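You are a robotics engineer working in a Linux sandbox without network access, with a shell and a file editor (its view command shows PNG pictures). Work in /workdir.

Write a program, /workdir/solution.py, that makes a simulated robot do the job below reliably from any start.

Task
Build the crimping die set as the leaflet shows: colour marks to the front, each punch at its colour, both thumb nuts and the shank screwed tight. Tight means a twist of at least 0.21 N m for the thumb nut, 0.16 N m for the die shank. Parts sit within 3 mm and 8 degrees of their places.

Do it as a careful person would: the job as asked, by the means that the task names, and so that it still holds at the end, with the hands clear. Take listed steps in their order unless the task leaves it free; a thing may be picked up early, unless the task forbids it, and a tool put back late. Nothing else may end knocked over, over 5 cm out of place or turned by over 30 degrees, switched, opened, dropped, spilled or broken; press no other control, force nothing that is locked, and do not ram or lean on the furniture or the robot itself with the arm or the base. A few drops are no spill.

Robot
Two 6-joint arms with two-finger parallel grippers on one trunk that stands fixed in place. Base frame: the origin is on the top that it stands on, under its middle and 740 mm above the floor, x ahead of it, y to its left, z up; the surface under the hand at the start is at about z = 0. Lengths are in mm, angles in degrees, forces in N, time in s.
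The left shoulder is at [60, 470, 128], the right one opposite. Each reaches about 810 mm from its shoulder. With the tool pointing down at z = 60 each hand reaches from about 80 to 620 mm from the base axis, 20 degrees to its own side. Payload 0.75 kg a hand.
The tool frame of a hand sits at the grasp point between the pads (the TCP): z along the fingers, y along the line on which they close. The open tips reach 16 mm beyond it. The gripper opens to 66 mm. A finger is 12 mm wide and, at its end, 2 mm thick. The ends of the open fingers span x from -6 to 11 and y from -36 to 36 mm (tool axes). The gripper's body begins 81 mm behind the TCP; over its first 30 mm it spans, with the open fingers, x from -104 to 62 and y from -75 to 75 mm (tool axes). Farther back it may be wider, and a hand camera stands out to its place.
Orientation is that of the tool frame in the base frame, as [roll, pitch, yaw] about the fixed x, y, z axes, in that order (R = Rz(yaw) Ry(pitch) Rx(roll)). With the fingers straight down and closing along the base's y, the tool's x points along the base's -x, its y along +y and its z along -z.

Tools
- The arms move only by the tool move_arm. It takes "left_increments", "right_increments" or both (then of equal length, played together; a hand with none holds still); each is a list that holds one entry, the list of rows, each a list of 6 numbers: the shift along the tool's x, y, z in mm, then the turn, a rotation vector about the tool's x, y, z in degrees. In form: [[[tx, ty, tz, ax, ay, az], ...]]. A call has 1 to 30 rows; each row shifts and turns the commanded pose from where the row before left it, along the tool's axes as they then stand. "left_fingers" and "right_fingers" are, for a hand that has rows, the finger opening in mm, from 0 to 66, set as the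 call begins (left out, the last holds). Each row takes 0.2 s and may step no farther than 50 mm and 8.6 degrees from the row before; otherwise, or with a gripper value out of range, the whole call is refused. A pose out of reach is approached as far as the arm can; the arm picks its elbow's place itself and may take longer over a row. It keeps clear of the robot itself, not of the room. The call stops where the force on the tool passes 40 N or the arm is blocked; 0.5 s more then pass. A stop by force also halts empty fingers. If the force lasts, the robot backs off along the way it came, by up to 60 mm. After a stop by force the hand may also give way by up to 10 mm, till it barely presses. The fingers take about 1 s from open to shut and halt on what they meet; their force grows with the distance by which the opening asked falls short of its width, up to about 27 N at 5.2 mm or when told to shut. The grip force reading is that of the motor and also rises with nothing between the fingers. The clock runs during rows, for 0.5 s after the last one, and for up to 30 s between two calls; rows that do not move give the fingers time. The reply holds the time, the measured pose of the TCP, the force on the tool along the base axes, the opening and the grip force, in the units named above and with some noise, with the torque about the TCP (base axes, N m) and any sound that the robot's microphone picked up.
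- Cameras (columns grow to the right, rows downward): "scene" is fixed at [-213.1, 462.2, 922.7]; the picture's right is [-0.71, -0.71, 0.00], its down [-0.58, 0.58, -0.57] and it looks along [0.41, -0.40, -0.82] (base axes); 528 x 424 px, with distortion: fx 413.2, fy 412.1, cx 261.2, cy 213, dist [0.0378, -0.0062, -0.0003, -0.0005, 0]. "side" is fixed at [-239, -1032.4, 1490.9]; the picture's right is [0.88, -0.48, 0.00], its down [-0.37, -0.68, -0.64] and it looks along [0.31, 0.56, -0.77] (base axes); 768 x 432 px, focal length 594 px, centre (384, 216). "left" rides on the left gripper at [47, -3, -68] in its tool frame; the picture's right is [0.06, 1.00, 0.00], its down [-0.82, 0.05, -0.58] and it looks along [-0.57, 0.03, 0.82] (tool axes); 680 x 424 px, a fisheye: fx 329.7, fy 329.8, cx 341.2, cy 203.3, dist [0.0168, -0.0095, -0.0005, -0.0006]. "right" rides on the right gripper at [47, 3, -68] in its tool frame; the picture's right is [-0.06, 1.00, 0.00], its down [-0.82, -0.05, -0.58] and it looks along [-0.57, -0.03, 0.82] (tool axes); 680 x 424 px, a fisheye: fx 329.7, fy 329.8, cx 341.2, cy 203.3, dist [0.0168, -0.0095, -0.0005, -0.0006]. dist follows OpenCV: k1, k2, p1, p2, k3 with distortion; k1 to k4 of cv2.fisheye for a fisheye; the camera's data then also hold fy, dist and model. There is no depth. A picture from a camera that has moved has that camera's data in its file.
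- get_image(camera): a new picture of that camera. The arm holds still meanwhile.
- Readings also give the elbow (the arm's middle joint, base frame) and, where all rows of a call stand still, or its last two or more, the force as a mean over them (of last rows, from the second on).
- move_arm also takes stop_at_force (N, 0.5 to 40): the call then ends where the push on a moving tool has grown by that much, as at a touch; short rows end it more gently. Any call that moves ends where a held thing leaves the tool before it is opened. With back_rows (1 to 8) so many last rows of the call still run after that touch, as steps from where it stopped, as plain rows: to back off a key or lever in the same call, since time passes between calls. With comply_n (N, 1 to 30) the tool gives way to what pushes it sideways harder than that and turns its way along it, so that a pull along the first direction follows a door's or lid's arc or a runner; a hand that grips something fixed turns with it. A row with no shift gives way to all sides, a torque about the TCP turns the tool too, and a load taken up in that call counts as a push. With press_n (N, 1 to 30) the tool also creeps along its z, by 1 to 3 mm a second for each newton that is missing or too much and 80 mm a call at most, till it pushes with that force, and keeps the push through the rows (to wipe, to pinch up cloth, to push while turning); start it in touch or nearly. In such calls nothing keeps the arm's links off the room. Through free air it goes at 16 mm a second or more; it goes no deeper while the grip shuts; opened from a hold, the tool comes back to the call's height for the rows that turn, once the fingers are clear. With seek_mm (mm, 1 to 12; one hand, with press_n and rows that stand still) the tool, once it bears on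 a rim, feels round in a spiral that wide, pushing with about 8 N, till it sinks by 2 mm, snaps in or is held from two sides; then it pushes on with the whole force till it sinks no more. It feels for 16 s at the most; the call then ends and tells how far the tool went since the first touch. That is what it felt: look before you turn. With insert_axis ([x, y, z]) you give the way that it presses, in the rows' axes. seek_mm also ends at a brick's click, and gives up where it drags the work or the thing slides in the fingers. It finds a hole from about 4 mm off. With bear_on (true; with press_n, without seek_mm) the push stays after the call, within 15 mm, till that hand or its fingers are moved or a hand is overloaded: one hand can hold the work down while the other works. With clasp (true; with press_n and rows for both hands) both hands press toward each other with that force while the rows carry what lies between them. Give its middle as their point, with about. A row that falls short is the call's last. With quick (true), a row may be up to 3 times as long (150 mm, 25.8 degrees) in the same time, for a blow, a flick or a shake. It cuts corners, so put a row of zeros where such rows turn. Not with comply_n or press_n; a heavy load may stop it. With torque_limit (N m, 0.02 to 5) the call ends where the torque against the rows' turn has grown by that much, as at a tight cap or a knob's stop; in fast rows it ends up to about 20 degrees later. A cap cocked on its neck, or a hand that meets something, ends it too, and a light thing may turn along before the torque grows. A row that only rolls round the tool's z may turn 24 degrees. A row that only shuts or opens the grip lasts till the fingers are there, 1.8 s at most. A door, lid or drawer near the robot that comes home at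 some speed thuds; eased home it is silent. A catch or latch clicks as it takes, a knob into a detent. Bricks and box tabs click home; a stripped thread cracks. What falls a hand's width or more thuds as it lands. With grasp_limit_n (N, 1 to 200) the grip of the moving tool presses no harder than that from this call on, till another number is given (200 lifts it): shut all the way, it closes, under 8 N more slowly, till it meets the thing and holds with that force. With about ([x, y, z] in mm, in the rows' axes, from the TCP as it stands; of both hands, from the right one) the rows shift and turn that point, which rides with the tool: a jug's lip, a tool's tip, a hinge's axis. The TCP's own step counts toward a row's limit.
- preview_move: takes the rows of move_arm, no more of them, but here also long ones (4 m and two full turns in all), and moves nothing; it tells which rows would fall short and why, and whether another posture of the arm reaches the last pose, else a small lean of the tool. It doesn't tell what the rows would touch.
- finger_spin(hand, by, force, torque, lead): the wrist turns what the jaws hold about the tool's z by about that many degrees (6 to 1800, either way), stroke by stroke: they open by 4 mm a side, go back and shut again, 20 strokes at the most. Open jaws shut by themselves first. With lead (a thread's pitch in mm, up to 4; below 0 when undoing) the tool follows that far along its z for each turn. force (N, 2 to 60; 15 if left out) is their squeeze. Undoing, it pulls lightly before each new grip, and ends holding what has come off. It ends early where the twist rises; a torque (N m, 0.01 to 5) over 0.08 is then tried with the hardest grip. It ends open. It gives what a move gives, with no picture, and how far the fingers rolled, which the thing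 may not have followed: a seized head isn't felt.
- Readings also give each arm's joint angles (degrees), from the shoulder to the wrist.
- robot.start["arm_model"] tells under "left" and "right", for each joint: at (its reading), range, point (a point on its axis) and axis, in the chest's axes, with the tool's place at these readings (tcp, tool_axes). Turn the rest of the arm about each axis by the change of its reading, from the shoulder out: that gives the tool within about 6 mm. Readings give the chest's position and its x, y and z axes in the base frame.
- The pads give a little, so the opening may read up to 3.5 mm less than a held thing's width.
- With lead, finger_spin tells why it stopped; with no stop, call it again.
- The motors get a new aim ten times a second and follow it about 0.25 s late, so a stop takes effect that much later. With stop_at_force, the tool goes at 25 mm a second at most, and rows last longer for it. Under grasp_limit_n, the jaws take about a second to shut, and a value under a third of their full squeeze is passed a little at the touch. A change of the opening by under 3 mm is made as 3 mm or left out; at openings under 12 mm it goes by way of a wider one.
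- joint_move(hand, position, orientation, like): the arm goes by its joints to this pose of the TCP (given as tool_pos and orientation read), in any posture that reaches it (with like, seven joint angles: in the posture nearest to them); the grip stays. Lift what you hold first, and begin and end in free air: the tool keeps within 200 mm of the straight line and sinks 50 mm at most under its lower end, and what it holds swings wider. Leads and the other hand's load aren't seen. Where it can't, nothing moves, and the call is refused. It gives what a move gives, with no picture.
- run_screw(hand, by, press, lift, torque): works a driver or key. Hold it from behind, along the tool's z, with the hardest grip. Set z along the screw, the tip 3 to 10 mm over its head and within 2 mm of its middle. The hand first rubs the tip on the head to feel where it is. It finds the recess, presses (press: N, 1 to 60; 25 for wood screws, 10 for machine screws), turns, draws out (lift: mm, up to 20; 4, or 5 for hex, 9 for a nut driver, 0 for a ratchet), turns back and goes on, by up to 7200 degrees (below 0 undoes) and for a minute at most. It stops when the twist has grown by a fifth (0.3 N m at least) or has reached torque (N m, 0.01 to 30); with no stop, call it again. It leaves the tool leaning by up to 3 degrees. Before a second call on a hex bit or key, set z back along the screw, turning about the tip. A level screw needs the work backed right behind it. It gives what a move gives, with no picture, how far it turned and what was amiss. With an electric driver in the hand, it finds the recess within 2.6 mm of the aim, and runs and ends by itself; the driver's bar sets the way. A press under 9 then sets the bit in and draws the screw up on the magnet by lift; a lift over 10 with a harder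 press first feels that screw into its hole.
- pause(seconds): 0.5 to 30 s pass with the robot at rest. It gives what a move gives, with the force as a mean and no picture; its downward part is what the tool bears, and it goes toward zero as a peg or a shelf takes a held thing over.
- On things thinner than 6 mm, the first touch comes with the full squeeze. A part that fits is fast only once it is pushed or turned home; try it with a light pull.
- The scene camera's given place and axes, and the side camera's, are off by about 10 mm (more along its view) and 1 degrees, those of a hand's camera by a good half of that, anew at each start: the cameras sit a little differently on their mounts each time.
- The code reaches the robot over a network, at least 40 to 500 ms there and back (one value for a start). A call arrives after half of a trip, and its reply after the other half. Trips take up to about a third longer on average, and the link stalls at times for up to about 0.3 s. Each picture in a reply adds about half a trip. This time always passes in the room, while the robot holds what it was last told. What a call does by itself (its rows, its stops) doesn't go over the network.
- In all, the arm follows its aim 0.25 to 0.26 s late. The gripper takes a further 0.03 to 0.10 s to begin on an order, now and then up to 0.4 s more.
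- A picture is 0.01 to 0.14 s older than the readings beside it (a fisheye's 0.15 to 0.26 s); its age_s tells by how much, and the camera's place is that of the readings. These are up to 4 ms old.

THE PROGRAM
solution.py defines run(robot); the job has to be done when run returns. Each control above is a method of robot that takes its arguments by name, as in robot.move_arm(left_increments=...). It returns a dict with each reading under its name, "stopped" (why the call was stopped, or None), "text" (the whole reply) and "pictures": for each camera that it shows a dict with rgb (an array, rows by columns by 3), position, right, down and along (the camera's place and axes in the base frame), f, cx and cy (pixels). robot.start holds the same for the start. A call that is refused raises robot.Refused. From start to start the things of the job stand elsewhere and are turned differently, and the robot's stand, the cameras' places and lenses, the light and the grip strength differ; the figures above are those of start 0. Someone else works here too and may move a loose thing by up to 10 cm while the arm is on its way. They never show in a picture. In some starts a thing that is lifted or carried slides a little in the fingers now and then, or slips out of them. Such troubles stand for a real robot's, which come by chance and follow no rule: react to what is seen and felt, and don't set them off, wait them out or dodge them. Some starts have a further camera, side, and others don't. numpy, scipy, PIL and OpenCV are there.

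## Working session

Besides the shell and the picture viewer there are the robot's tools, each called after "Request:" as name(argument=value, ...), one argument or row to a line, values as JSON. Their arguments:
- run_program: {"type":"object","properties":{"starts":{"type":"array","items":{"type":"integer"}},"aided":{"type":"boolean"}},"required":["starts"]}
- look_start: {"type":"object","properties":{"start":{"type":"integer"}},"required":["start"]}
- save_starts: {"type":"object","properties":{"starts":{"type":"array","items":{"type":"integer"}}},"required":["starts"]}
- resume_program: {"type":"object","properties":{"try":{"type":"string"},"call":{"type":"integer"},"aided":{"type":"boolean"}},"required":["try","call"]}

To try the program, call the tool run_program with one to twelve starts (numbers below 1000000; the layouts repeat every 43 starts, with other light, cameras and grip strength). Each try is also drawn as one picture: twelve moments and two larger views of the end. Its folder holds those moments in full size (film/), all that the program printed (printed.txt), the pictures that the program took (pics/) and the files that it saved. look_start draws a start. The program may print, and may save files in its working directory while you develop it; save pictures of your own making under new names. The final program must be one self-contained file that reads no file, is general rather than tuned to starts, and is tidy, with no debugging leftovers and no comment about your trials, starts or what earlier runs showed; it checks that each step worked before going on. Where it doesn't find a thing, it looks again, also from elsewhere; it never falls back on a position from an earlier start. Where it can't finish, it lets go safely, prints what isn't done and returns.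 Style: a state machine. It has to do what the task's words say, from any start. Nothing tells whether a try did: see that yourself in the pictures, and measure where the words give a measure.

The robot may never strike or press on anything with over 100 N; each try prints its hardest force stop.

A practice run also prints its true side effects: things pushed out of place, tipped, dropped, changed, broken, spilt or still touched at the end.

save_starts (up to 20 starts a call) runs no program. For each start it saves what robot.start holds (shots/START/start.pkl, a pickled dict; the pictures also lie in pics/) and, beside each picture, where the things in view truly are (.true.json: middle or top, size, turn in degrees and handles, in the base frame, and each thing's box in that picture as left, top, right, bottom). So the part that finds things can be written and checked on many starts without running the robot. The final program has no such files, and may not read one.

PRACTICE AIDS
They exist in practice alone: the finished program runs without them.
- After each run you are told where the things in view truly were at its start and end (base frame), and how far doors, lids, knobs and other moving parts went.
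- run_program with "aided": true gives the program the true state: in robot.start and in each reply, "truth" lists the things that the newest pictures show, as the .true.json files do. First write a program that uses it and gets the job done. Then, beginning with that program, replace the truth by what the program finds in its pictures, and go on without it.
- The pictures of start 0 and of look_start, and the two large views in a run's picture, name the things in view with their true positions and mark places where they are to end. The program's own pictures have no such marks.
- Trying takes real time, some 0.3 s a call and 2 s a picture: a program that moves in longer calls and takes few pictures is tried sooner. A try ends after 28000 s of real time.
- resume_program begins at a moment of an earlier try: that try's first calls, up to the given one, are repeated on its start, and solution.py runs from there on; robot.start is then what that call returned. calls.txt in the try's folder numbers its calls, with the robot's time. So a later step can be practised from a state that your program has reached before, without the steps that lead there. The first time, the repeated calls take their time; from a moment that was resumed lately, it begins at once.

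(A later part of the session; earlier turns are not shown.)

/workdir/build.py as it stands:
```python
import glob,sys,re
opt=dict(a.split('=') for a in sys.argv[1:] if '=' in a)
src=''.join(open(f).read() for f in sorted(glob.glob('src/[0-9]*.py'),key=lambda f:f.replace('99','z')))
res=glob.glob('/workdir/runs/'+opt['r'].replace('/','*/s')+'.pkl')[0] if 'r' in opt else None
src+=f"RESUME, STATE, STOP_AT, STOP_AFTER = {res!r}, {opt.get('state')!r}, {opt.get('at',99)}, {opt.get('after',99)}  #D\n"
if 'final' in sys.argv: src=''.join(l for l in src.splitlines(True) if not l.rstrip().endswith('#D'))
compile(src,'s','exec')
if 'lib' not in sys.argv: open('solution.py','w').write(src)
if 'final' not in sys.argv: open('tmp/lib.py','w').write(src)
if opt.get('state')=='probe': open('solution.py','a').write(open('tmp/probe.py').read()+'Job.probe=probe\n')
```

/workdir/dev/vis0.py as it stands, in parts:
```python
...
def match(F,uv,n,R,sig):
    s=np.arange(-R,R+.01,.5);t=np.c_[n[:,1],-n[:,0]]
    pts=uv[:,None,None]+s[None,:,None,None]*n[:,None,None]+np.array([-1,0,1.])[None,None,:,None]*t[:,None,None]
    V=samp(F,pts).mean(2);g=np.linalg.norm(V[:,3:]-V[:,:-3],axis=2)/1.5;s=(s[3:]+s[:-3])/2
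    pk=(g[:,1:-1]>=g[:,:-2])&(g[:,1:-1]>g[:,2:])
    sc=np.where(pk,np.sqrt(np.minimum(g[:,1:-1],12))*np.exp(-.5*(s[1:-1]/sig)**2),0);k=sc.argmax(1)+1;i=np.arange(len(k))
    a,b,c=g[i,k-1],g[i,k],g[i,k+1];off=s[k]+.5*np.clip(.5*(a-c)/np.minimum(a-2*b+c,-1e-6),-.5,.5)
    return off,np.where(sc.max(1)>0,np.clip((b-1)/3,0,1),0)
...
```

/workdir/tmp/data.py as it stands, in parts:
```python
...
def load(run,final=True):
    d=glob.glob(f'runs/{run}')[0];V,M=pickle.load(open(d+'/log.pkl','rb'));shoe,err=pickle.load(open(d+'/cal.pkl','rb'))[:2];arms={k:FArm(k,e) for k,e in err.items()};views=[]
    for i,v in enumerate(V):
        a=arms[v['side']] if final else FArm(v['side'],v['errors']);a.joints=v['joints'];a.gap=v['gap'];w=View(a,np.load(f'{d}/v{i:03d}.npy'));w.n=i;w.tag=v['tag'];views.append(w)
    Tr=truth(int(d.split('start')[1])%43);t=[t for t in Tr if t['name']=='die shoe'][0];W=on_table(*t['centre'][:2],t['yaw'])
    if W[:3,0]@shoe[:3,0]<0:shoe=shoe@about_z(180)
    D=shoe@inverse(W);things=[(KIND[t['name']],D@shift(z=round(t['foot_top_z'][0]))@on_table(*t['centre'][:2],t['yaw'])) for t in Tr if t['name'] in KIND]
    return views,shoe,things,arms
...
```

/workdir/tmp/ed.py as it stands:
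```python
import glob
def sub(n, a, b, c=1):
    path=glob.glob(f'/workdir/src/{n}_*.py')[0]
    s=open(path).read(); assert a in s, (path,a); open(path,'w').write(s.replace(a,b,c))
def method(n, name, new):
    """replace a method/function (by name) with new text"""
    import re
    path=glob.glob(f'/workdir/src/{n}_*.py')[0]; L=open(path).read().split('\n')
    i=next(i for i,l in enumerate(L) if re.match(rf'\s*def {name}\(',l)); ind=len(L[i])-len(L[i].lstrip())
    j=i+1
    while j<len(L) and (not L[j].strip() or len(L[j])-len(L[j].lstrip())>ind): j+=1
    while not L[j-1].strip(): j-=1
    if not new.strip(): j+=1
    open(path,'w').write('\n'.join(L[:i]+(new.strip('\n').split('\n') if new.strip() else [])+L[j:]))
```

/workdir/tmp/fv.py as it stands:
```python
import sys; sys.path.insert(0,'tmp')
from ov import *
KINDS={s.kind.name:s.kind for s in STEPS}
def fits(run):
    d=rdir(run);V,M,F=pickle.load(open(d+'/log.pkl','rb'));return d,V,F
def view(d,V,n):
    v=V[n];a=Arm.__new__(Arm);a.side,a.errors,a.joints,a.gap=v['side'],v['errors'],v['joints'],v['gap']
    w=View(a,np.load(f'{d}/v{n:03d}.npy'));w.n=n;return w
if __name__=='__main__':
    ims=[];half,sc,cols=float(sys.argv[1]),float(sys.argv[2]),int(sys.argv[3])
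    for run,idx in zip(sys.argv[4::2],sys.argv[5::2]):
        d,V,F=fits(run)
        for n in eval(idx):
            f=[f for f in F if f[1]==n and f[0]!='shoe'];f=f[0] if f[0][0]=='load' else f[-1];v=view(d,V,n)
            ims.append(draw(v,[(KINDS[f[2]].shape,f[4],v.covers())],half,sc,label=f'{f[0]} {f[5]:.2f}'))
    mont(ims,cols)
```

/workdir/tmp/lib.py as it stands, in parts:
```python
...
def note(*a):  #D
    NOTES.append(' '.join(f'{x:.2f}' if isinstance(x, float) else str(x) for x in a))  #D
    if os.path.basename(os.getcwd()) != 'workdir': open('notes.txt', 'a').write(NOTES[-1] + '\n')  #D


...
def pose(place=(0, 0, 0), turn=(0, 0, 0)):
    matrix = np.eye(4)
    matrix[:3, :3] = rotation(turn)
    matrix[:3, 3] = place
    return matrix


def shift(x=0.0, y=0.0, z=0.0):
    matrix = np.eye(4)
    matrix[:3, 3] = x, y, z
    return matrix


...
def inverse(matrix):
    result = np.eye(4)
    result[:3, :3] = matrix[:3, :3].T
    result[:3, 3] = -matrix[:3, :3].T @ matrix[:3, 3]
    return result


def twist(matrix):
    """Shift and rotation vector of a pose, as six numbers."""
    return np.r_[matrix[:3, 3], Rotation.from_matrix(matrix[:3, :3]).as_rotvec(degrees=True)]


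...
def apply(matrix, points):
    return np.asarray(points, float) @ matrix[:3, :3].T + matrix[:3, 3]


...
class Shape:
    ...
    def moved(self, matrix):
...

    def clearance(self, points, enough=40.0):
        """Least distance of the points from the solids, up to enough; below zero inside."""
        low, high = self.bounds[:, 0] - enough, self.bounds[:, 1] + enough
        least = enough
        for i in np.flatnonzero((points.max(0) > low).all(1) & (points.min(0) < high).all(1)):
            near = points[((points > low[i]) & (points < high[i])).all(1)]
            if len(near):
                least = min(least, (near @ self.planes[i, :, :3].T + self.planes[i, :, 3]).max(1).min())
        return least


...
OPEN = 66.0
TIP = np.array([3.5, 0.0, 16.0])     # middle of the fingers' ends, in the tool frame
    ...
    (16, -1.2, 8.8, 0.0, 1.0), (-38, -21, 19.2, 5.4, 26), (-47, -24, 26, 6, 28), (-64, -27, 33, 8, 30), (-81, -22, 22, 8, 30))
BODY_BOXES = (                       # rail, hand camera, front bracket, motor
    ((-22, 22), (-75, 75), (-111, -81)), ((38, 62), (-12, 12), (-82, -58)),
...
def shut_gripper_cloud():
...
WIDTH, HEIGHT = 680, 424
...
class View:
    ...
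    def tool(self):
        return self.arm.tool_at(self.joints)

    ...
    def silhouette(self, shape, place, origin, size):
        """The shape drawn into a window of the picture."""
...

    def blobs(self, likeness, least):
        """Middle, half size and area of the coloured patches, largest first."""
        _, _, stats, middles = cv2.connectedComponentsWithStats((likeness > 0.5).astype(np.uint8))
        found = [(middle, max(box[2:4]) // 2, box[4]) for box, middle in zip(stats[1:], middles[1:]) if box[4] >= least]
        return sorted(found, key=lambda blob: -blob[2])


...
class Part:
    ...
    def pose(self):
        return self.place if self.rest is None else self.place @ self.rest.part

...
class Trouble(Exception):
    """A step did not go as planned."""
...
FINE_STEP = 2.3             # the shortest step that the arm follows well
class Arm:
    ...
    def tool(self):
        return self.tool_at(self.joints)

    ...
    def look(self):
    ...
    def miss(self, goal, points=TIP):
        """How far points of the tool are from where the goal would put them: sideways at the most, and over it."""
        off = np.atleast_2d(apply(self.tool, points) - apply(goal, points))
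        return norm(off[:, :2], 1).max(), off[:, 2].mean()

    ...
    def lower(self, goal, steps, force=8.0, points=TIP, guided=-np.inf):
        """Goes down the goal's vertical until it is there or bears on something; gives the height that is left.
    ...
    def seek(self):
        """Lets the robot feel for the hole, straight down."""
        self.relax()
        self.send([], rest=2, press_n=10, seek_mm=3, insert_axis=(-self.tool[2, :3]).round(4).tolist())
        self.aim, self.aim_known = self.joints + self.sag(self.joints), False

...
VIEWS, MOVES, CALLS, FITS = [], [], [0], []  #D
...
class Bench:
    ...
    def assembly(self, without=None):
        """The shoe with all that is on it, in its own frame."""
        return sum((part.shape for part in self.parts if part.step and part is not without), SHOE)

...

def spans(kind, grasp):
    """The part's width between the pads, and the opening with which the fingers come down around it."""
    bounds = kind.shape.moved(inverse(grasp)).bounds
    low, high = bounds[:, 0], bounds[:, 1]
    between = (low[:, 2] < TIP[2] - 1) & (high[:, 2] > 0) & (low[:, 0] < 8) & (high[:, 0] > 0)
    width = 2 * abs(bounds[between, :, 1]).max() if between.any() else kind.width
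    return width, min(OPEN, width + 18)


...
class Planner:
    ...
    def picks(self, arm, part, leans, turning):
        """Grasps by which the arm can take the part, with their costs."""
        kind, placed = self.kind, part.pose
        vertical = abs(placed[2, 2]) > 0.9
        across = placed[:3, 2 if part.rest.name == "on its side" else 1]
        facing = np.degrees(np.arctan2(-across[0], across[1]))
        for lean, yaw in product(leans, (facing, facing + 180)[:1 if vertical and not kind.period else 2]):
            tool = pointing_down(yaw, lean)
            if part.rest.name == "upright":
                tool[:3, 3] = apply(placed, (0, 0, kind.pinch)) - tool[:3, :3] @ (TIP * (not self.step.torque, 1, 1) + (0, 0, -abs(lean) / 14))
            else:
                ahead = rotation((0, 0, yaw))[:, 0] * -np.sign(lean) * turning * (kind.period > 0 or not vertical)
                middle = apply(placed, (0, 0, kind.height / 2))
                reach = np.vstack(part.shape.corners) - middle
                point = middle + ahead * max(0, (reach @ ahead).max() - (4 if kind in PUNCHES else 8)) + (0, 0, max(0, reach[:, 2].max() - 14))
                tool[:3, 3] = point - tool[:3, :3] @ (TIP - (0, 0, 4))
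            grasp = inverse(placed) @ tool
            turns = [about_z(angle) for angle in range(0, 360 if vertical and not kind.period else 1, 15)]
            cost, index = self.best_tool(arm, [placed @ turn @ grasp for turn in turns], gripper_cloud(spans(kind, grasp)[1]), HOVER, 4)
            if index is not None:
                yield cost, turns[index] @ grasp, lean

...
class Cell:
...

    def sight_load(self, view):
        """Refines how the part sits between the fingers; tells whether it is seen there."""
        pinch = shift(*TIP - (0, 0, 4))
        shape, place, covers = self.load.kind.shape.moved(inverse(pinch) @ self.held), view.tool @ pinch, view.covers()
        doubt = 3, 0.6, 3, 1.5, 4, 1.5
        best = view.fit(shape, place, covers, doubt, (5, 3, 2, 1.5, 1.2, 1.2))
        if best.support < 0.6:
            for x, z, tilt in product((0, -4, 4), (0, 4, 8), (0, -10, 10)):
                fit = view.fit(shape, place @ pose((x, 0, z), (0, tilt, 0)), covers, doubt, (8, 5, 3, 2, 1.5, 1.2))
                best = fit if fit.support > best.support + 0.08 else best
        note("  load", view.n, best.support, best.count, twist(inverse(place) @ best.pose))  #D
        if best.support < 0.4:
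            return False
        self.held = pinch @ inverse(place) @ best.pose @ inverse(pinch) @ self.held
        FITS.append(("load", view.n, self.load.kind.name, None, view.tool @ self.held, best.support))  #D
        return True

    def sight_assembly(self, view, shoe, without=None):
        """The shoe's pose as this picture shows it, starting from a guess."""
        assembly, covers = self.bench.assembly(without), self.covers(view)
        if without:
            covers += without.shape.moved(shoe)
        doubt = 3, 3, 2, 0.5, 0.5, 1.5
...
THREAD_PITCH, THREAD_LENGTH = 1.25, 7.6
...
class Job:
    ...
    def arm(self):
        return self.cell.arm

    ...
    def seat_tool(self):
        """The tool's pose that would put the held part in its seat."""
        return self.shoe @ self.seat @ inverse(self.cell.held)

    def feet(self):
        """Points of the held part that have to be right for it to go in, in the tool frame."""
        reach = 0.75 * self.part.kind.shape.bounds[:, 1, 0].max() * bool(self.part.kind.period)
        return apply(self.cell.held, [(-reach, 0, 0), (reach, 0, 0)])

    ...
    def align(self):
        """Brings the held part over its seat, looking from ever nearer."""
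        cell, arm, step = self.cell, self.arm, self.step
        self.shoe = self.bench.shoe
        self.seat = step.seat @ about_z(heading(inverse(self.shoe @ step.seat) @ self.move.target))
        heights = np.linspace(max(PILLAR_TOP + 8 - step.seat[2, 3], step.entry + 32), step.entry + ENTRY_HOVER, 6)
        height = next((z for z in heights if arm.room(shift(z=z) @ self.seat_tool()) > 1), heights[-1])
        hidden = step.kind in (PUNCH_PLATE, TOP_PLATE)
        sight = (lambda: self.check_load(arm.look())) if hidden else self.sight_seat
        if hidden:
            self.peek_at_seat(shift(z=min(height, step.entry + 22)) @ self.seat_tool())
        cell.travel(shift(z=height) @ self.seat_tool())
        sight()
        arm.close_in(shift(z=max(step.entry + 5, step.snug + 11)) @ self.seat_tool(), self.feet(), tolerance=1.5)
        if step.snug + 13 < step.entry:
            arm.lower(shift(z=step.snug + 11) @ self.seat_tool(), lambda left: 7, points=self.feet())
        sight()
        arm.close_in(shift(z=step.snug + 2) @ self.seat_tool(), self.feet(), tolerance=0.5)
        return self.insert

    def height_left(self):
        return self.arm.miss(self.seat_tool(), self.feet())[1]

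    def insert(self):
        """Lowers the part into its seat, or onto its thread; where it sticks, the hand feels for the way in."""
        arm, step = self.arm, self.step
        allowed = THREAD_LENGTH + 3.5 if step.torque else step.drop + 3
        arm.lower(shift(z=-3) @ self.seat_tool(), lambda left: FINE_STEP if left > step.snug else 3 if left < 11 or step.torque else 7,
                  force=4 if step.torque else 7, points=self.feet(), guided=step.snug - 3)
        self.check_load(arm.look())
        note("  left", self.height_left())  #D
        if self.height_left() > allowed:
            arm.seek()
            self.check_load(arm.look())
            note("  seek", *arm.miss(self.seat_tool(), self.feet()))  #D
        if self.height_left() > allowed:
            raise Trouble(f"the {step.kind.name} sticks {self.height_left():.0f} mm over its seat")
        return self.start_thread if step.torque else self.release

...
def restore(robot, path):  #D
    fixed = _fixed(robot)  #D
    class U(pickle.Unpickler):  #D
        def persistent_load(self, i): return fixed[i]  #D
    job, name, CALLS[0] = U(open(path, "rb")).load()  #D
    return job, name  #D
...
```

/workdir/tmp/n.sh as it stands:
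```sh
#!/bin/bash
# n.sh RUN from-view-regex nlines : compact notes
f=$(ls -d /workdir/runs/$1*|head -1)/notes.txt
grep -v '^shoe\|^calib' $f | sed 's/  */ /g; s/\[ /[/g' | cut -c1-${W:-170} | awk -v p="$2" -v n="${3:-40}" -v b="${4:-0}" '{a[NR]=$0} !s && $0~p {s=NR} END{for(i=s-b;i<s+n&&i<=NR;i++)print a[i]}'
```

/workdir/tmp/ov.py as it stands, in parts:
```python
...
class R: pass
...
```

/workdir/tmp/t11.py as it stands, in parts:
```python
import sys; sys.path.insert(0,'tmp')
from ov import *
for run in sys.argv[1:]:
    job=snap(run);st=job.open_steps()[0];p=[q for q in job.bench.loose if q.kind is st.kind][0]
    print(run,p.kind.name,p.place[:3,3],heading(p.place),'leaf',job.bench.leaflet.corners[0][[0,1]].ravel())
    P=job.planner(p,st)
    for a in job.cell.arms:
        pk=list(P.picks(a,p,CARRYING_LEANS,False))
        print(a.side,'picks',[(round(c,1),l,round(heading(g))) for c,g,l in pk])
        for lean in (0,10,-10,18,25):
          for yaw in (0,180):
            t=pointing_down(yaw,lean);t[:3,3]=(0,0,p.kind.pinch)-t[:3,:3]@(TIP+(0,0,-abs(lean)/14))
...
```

View /workdir/tmp/a.png

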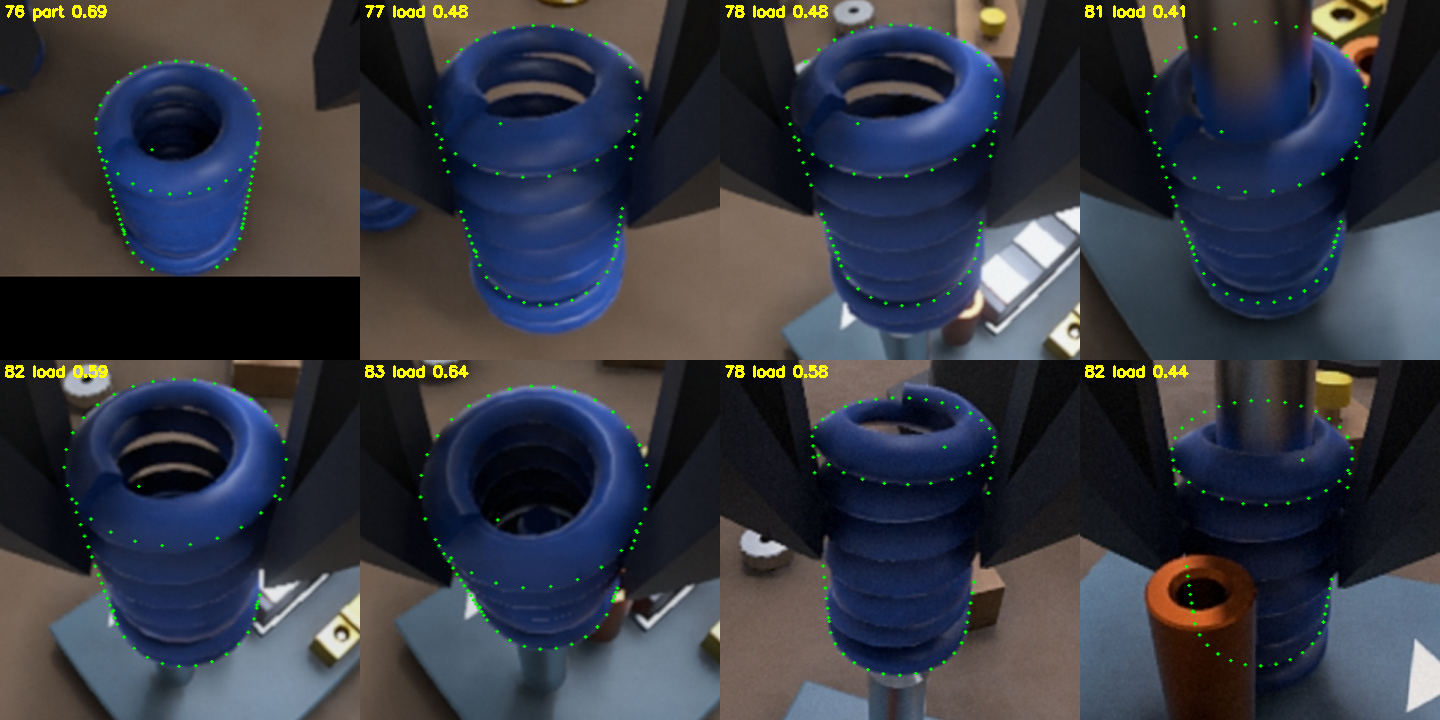

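```bash
cd /workdir && cat > tmp/e.py <<'EOF'
from ed import *
sub('2','''    def clearance(self''','''    def half_width(self, points):
        """How far the solids reach along y, either way, on the lines through these points."""
        room, slope = -(self.planes[..., :3] @ points.T + self.planes[..., 3:]), self.planes[..., 1:2] + 1e-9
        low, high = np.where(slope < 0, room / slope, -np.inf).max(1), np.where(slope > 0, room / slope, np.inf).min(1)
        return np.maximum(-low, high)[low < high].max(initial=0)

    def clearance(self''')
sub('2','''BODY_BOXES = (''','''PAD = np.array([(x, 0, z) for x, z in product((-0.5, 1.5, 3.5, 5.5, 8), (15, 12, 9, 6, 3))])
BODY_BOXES = (''')
method('7','spans','''
def spans(kind, grasp):
    """The part's width between the pads, and the opening with which the fingers come down around it."""
    width = 2 * kind.shape.moved(inverse(grasp)).half_width(PAD)
    return width, min(OPEN, max(width, kind.width) + 18)
''')
sub('7','''        kind, placed = self.kind, part.pose
        vertical''','''        kind, placed = self.kind, shift(z=-part.place[2, 3] * (part.place[2, 3] < 4)) @ part.pose
        vertical''')
sub('7','''                tool[:3, 3] = apply(placed, (0, 0, kind.pinch)) - tool[:3, :3] @ (TIP * (not self.step.torque, 1, 1) + (0, 0, -abs(lean) / 14))
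''','''                tool[:3, 3] = apply(placed, (0, 0, kind.pinch)) - tool[:3, :3] @ (TIP * (not self.step.torque, 1, 1) - (0, 0, abs(lean) / 14))
                tool[2, 3] += max(0, placed[2, 3] + max(1.5, kind.pinch - 1.5) - apply(tool, shut_gripper_cloud())[:, 2].min())
''')
sub('3b','''    def blobs(self''','''    def contrast(self, colour, shape, place):
        """How much more of the colour there is just inside a shape's outline than just outside it."""
        inside = self.silhouette(shape, place, (0, 0), (WIDTH, HEIGHT))
        depth = cv2.distanceTransform(inside, cv2.DIST_L2, 3) - cv2.distanceTransform(1 - inside, cv2.DIST_L2, 3)
        likeness = self.likeness(colour)
        inner, outer = ((abs(depth - middle) < 3) * self.open_pixels for middle in (6, -6))
        return (likeness * inner).sum() / (inner.sum() + 1) - (likeness * outer).sum() / (outer.sum() + 1)

    def blobs(self''')
method('8','sight_load','''
    def sight_load(self, view):
        """Refines how the part sits between the fingers; tells whether it is seen there."""
        def fitted(start, spreads):
            fit = view.fit(shape, start, covers, (3, 0.6, 3, 1.5, 4, 1.5), spreads)
            return fit.support + 0.7 * view.contrast(kind.colour, patch, fit.pose), fit

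        kind, pinch = self.load.kind, shift(*TIP - (0, 0, 4))
        shape, patch = (shape.moved(inverse(pinch) @ self.held) for shape in (kind.shape, kind.patch or kind.shape))
        place, covers = view.tool @ pinch, view.covers() + self.bench.assembly().moved(self.bench.shoe)
        score, best = fitted(place, (5, 3, 2, 1.5, 1.2, 1.2))
        first = score, best.support  #D
        if best.support < 0.6:
            others = (fitted(place @ pose((x, 0, z), (0, tilt, 0)), (8, 5, 3, 2, 1.5, 1.2)) for x, z, tilt in product((0, -4, 4), (0, 4, 8), (0, -10, 10)))
            score, best = max([(score + 0.12, best), *others], key=lambda option: option[0])
        note("  load", view.n, *first, score, best.support, best.count, twist(inverse(place) @ best.pose))  #D
        FITS.append(("load", view.n, kind.name, None, best.pose @ inverse(pinch) @ self.held, best.support))  #D
        if best.support < 0.25 or max(score - 0.3, best.support) < 0.42:
            return False
        self.held = pinch @ inverse(place) @ best.pose @ inverse(pinch) @ self.held
        return True
''')
EOF
cd tmp && python e.py && cd .. && python build.py lib && python tmp/t11.py 033_start0 033_start2 | grep picks
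cat > tmp/t12.py <<'EOF'
import sys; sys.path.insert(0,'tmp')
from fv import *
# replay all load fits of a run, chained from the lift snapshot
run=sys.argv[1];d,V,F=fits(run);ims=[]
ss=sorted(int(f.split('/s')[-1][:-4]) for f in glob.glob(d+'/s[0-9]*.pkl'))
out=[]
lib.note=lambda *a:out.append(a)
for s in ss:
    job,name=lib.restore(R(),f'{d}/s{s}.pkl')
    if name!='lift' or (len(sys.argv)>2 and sys.argv[2] not in job.part.kind.name):continue
    t=max(a.t for a in job.cell.arms);n=[i for i,v in enumerate(V) if v['t']>t][0];line=job.part.kind.name
    while n<len(V) and V[n]['gap']>3 and abs(V[n]['gap']-job.arm.gap)<3:
        v=view(d,V,n);ok=job.cell.sight_load(v);a=out[-1]
        line+=f" |{n} {a[2]:.2f}/{a[3]:.2f}"+(f">{a[4]:.2f}/{a[5]:.2f}" if a[5]!=a[3] else "")+(f" {a[7][[0,2,4]]}" if abs(a[7][[0,2,4]]).max()>1.5 else "")+("" if ok else " NO");n+=1
    print(line)
EOF
for r in 0 1 3; do python tmp/t12.py 033_start$r spring; done; python tmp/t12.py 033_start2
```

```text
right picks [(np.float64(0.7), 12, 180), (np.float64(1.1), -12, 0), (np.float64(0.1), 24, 180), (np.float64(0.9), -24, 0), (np.float64(0.2), 34, 180), (np.float64(0.3), 42, 180)]
left picks [(np.float64(0.3), 24, 0), (np.float64(0.8), -24, -180), (np.float64(0.2), 34, 0), (np.float64(0.3), 42, 0)]
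right picks [(np.float64(0.2), 0, 180), (np.float64(0.7), 0, 0), (np.float64(0.3), 12, -180), (np.float64(0.8), 12, 0), (np.float64(0.2), -12, 180), (np.float64(0.5), -12, 0), (np.float64(0.5), 24, -180), (np.float64(0.9), 24, 0), (np.float64(0.1), -24, 180), (np.float64(0.4), -24, 0), (np.float64(0.6), 34, -180), (np.float64(0.9), 34, 0), (np.float64(0.7), 42, -180), (np.float64(1.0), 42, 0)]
left picks []
spring |85 1.24/0.56 |86 1.18/0.49 |87 1.18/0.51 |88 1.15/0.61 [-2.7  0.2 -8. ]
spring |92 1.42/0.72 |93 1.41/0.73
spring |96 1.20/0.56>1.36/0.68 [-0.3  1.9 -1. ] |97 1.28/0.58 |98 1.35/0.65 |99 0.95/0.55
spring |77 1.06/0.39 [-0.7 -0.3 -2.5] |78 1.01/0.42>1.13/0.51 [-3.5  2.8  9.5] |79 1.05/0.40 |80 0.99/0.36>1.17/0.56 [  1.   -0.9 -10.7] |81 0.90/0.41 [ 0.2 -0.5 -1.9] |82 1.26/0.62 [-0.6  0.6 -2.8] |83 0.67/0.26>1.22/0.59 [ -0.7  -0.1 -12.9]
spring |69 1.22/0.54 |70 1.26/0.58 |71 1.31/0.62 |72 1.19/0.67 [ 0.3 -0.4 -3.8]
spring |76 1.16/0.64 [-1.7  1.7 -2. ] |77 1.21/0.66 |78 1.13/0.58 |79 0.88/0.51 |80 1.11/0.54 |81 1.18/0.62 |82 0.84/0.49
anvil |34 1.24/0.65 |35 1.09/0.64 |36 0.92/0.61 |37 1.03/0.72
strip guide |41 1.29/0.71 |42 1.30/0.73 |43 1.29/0.73 |44 1.30/0.74
stop post |48 1.44/0.74 |49 1.46/0.77
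strip guide |52 1.17/0.59 |53 1.18/0.61 |54 1.21/0.64 |55 1.25/0.67
stop post |59 1.54/0.85 |60 1.52/0.82 |61 1.42/0.82 |62 1.29/0.77 [-0.1 -0.1 -2. ]
stop post |66 1.50/0.80 |67 1.52/0.90 |68 1.38/0.88 |69 1.16/0.77
spring |73 1.24/0.60 |74 1.28/0.65 |75 1.24/0.60 |76 1.22/0.73
spring |80 1.19/0.65 |81 1.26/0.64 |82 1.27/0.63 |83 1.21/0.76 [ 1.9 -0.4 -1.3]
guide bush |87 0.71/0.31>1.44/0.74 [ 0.1 10.2  0.1] |88 1.32/0.82 |89 1.32/0.81 |90 1.17/0.69
guide bush |99 1.37/0.83
guide bush |111 1.46/0.90 |112 1.55/0.86 |113 1.58/0.88 |114 1.28/0.79
punch plate |118 1.34/0.71 |119 1.27/0.71 |120 1.33/0.74 |121 1.22/0.68 |122 0.54/0.26>1.17/0.71 [0.3 0.1 6.8] |123 1.11/0.66 [-0.4 -0.8 -7.5]
red punch |127 1.52/0.82 |128 1.56/0.86 |129 1.53/0.83 |130 1.62/0.93 [ 0.5 -0.5 -1.8]
yellow punch |134 1.35/0.76 |135 1.24/0.83 |136 1.23/0.79 |137 1.22/1.00 [ 0.2 -0.2 -1.7]
green punch |141 1.46/0.76 |142 1.39/0.69 |143 1.56/0.86 |144 1.41/0.73
shank |148 1.01/0.59 |149 1.16/0.74
thumb nut |152 1.38/0.72 |153 1.37/0.77
```

```bash
cd /workdir && python - <<'EOF'
import glob,re,numpy as np
for f in sorted(glob.glob('runs/*/notes.txt')):
    st=pl=''
    for l in open(f):
        if l.startswith('plan'):pl=' '.join(l.split()[1:3])
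        if l.startswith('=='):st=l.split()[1]
        m=re.match(r'\s+load (\d+) (\S+) (\d+) \[(.*)\]',l)
        if m:
            t=np.array(m[4].split(),float)
            if abs(t).max()>3.5: print(f[5:16],pl,st,m[1],m[2],t[[0,2,3,4,5]])
        if 'left the tool' in l or l.startswith('LOST'): print('   ',f[5:16],pl,st,l[:75].strip())
EOF
```

```text
013_start0/ strip guide lift 48 0.74 [ 0.   6.6  0.3 -0.5  0. ]
    013_start0/ spring upright align STOPPED right move_arm stopped in row 6 (right hand): the held thing left t
014_start0/ guide bush set_down 108 0.69 [-0.2 -4.8  0.1  5.3 -0. ]
    014_start2/ guide bush lift STOPPED left move_arm stopped in row 3 (left hand): the held thing left the
    023_start9/  lift STOPPED left move_arm stopped in row 4 (left hand): the held thing left the
023_start9/ punch plate align 6 0.78 [ 0.2  5.2 -0.   0.1 -0.2]
025_start9/ shank lying set_down 61 0.84 [-0.1  0.2  0.3 -3.8 -0.3]
027_start9/  probe 1 0.78 [ 1.3 -0.7  0.1 -5.   0. ]
028_start9/  probe 1 0.77 [ 1.3 -0.1  0.3 -4.8  0.1]
    030_start9/  probe STOPPED right move_arm stopped in row 2 (right hand): the held thing left t
    030_start9/  probe -21:0.11:29.4right joints allow a turn about the tool's z of: [190.0, -150.
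031_start9/ yellow punch insert 13 0.58 [ 0.4 -0.7 -0.8 -3.8  0.2]
031_start9/ top plate set_down 25 0.90 [ 0.3  5.4 -0.1 -0.2  0.1]
    032_start9/ shank upright set_down STOPPED right move_arm stopped in row 12 (right hand): the held thing left
    032_start9/ shank upright recover LOST shank [150.3   0.4  80.5] [  61.5 -147.    80.5]
033_start0/ spring upright align 87 0.62 [-3.4  2.5 -0.5 -6.9 -0.1]
033_start1/ spring upright lift 77 0.48 [-4.8  3.  -0.4 -8.5  0. ]
033_start1/ spring upright align 83 0.64 [ -1.1   0.   -0.8 -11.9  -0. ]
    033_start1/ spring upright align STOPPED left move_arm stopped in row 4 (left hand): the held thing left the
    033_start1/ spring upright recover LOST spring [258.  -34.2 115.1] [ 80.2  36.3 115.1]
033_start2/ guide bush lift 87 0.69 [ 0.1 10.2 -0.2  0.2 -0.1]
    033_start2/ guide bush align STOPPED left move_arm stopped in row 5 (left hand): the held thing left the
    033_start2/ guide bush recover LOST guide bush [130.9 120.  124.2] [-94.5 168.9 124.2]
033_start2/ punch plate insert 122 0.62 [ 0.3  0.2 -0.3  6.8  0. ]
033_start2/ punch plate insert 123 0.61 [-0.2 -0.6  0.1 -7.8  0.3]
033_start3/ spring upright lift 69 0.63 [-0.2 -0.4 -0.1 -5.2 -0. ]
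033_start3/ spring upright insert 82 0.44 [-3.9  1.4  0.1 -8.5  0. ]
```

```bash
cd /workdir && cat > tmp/e.py <<'EOF'
from ed import *
method('8','sight_load','''
    def sight_load(self, view):
        """Refines how the part sits between the fingers, where it may have slid or tipped; tells whether it is seen there."""
        def fitted(change, doubt=0.0):
            fit = view.fit(shape, place @ change, covers, (3, 0.6, 3, 1.5, 3, 1.5), (5, 3, 2, 1.5, 1.2, 1.2))
            return fit.support + 0.7 * view.contrast(kind.colour, patch, fit.pose) - doubt, fit

        kind, pinch = self.load.kind, shift(*TIP - (0, 0, 4))
        shape, patch = (shape.moved(inverse(pinch) @ self.held) for shape in (kind.shape, kind.patch or kind.shape))
        place, covers = view.tool @ pinch, view.covers() + self.bench.assembly().moved(self.bench.shoe)
        options = [fitted(np.eye(4))]
        if options[0][1].support < 0.6:
            options += [fitted(shift(*way * length), 0.12) for way in (-place[2, :3], np.eye(3)[2]) for length in (-6, -3, 2, 4, 6, 8, 10, 13)]
            options += [fitted(pose((x, 0, z), (0, tilt, 0)), 0.33) for x, z, tilt in product((0, -3, 3), (0, 5), (-14, -7, 7, 14))]
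        score, best = max(options, key=lambda option: option[0])
        note("  load", view.n, options[0][0], options[0][1].support, score, best.support, best.count, twist(inverse(place) @ best.pose))  #D
        FITS.append(("load", view.n, kind.name, None, best.pose @ inverse(pinch) @ self.held, best.support))  #D
        if best.support < 0.25 or max(score - 0.3, best.support) < 0.42:
            return False
        self.held = pinch @ inverse(place) @ best.pose @ inverse(pinch) @ self.held
        return True
''')
sub('9','''            arm.lower(shift(z=step.snug + 11) @ self.seat_tool(), lambda left: 7, points=self.feet())
''','''            if arm.lower(shift(z=step.snug + 11) @ self.seat_tool(), lambda left: 7, force=5, points=self.feet()) > 4:
                raise Trouble(f"the {step.kind.name} does not go over the pillar's end")
''')
method('9','insert','''
    def insert(self):
        """Lowers the part into its seat, or onto its thread; where it sticks, the hand feels for the way in."""
        arm, step = self.arm, self.step
        home = THREAD_LENGTH + 3.5 if step.torque else step.drop + 3
        arm.lower(shift(z=-3) @ self.seat_tool(), lambda left: FINE_STEP if left > step.snug else 3 if left < 11 or step.torque else 7,
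                  force=4 if step.torque else 7, points=self.feet(), guided=step.snug - 3)
        if self.height_left() > home:
            arm.seek()
            if self.height_left() > max(home, min(8, step.snug - 4)):
                raise Trouble(f"the {step.kind.name} sticks {self.height_left():.0f} mm over its seat")
        return self.start_thread if step.torque else self.release
''')
method('9','height_left','''
    def height_left(self):
        """Looks at the held part, and gives its height over the seat."""
        self.cell.sight_load(self.arm.look())
        note("  left", *self.arm.miss(self.seat_tool(), self.feet()))  #D
        return self.arm.miss(self.seat_tool(), self.feet())[1]
''')
sub('9','''            if self.height_left() > max(home, min(8, step.snug - 4)):
                raise Trouble(f"the {step.kind.name} sticks {self.height_left():.0f} mm over its seat")''',
'''            if (left := self.height_left()) > max(home, min(8, step.snug - 4)):
                raise Trouble(f"the {step.kind.name} sticks {left:.0f} mm over its seat")''')
EOF
cd tmp && python e.py && cd .. && python build.py after=6 && for r in 0 1 3; do python tmp/t12.py 033_start$r spring; done; python tmp/t12.py 033_start2 | grep '>'; W=300 tmp/n.sh 033_start2 "plan punch plate" 30 0 | tail -19
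```

```text
spring |85 1.23/0.54 |86 1.19/0.50 |87 1.18/0.50 |88 0.69/0.33>0.99/0.56 [-2.5  1.4 -9.4]
spring |92 1.42/0.72 |93 1.41/0.73
spring |96 1.20/0.56>1.24/0.68 [-0.2  1.9 -1.1] |97 1.28/0.58 |98 1.34/0.64 |99 0.94/0.53
spring |77 1.07/0.41 [-0.7 -0.3 -2.5] |78 1.01/0.42 |79 1.00/0.38 |80 1.15/0.54 [-1.6  0.  -4.1] |81 0.94/0.45 |82 1.26/0.62 [-0.7  0.2 -2.3] |83 0.67/0.26>0.91/0.61 [ -0.7  -0.1 -12.8]
spring |69 1.23/0.55 |70 1.23/0.55 |71 1.31/0.62 |72 1.16/0.64 [ 0.3 -0.4 -3.8]
spring |76 1.16/0.64 [-1.7  1.7 -2. ] |77 1.23/0.68 |78 1.14/0.58 |79 0.89/0.53 |80 1.15/0.58 |81 1.16/0.60 |82 0.86/0.50
guide bush |87 0.70/0.32>1.32/0.74 [ 0.1 10.3  0.2] |88 1.32/0.82 |89 1.31/0.80 |90 1.17/0.69
punch plate |118 1.34/0.71 |119 1.27/0.71 |120 1.33/0.74 |121 1.24/0.69 |122 0.53/0.26>0.84/0.70 [0.3 0.1 6.8] |123 1.11/0.66 [-0.4 -0.9 -7.3]
== align t=940 calls=635
 load 119 0.71 157 [0.1 -0. -0.1 -0.6 0. -0. ]
 shoe 119 0.74 396 [-0.1 -0.9 0.9 0.3 0.1 -0.1]
 load 120 0.74 157 [0. -0. -0. -0.1 0. -0. ]
 close n1.4/12.1 n2.6/0.0 n1.5/2.0 g1.2/0.8
 lower n3.1/13.9:-0 n0.6/9.2:-0 n1.0/4.4:-2 g1.1/-0.7:-1
 load 121 0.68 157 [-0. 0. 0. 0.3 0. 0. ]
 close g1.0/2.6 n2.7/-0.1 n0.6/3.2 n1.1/1.9 n0.4/7.5 n0.8/7.0 n0.7/1.9 n0.5/1.9
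== insert t=973 calls=659
 lower g1.7/28.6:-2 g2.0/26.2:-0 n1.5/26.0:-0 g1.5/25.2:2 g1.4/24.2:1 g0.8/22.2:0 g0.9/20.1:1 g1.0/15.1:4 n1.0/15.0:12
 load 122 0.62 157 [0.3 -0.1 0.2 -0.3 6.8 0. ]
 left 11.76
STOPPED left move_arm stopped in row 2 (left hand): it sank and bears again, or is held from two sides; the commanded pose is now the measured one []
 load 123 0.61 157 [-0.2 -0. -0.6 0.1 -7.8 0.3]
 seek 0.74 1.30
== release t=997 calls=672
== verify t=1005 calls=677
 shoe 124 0.71 236 [-0.6 -0.5 -0.4 -0.1 0. -0.2]
 seated 124 punch plate 0.79 140 [1.1 0.4 2.1 -0.9 -0.1]
```

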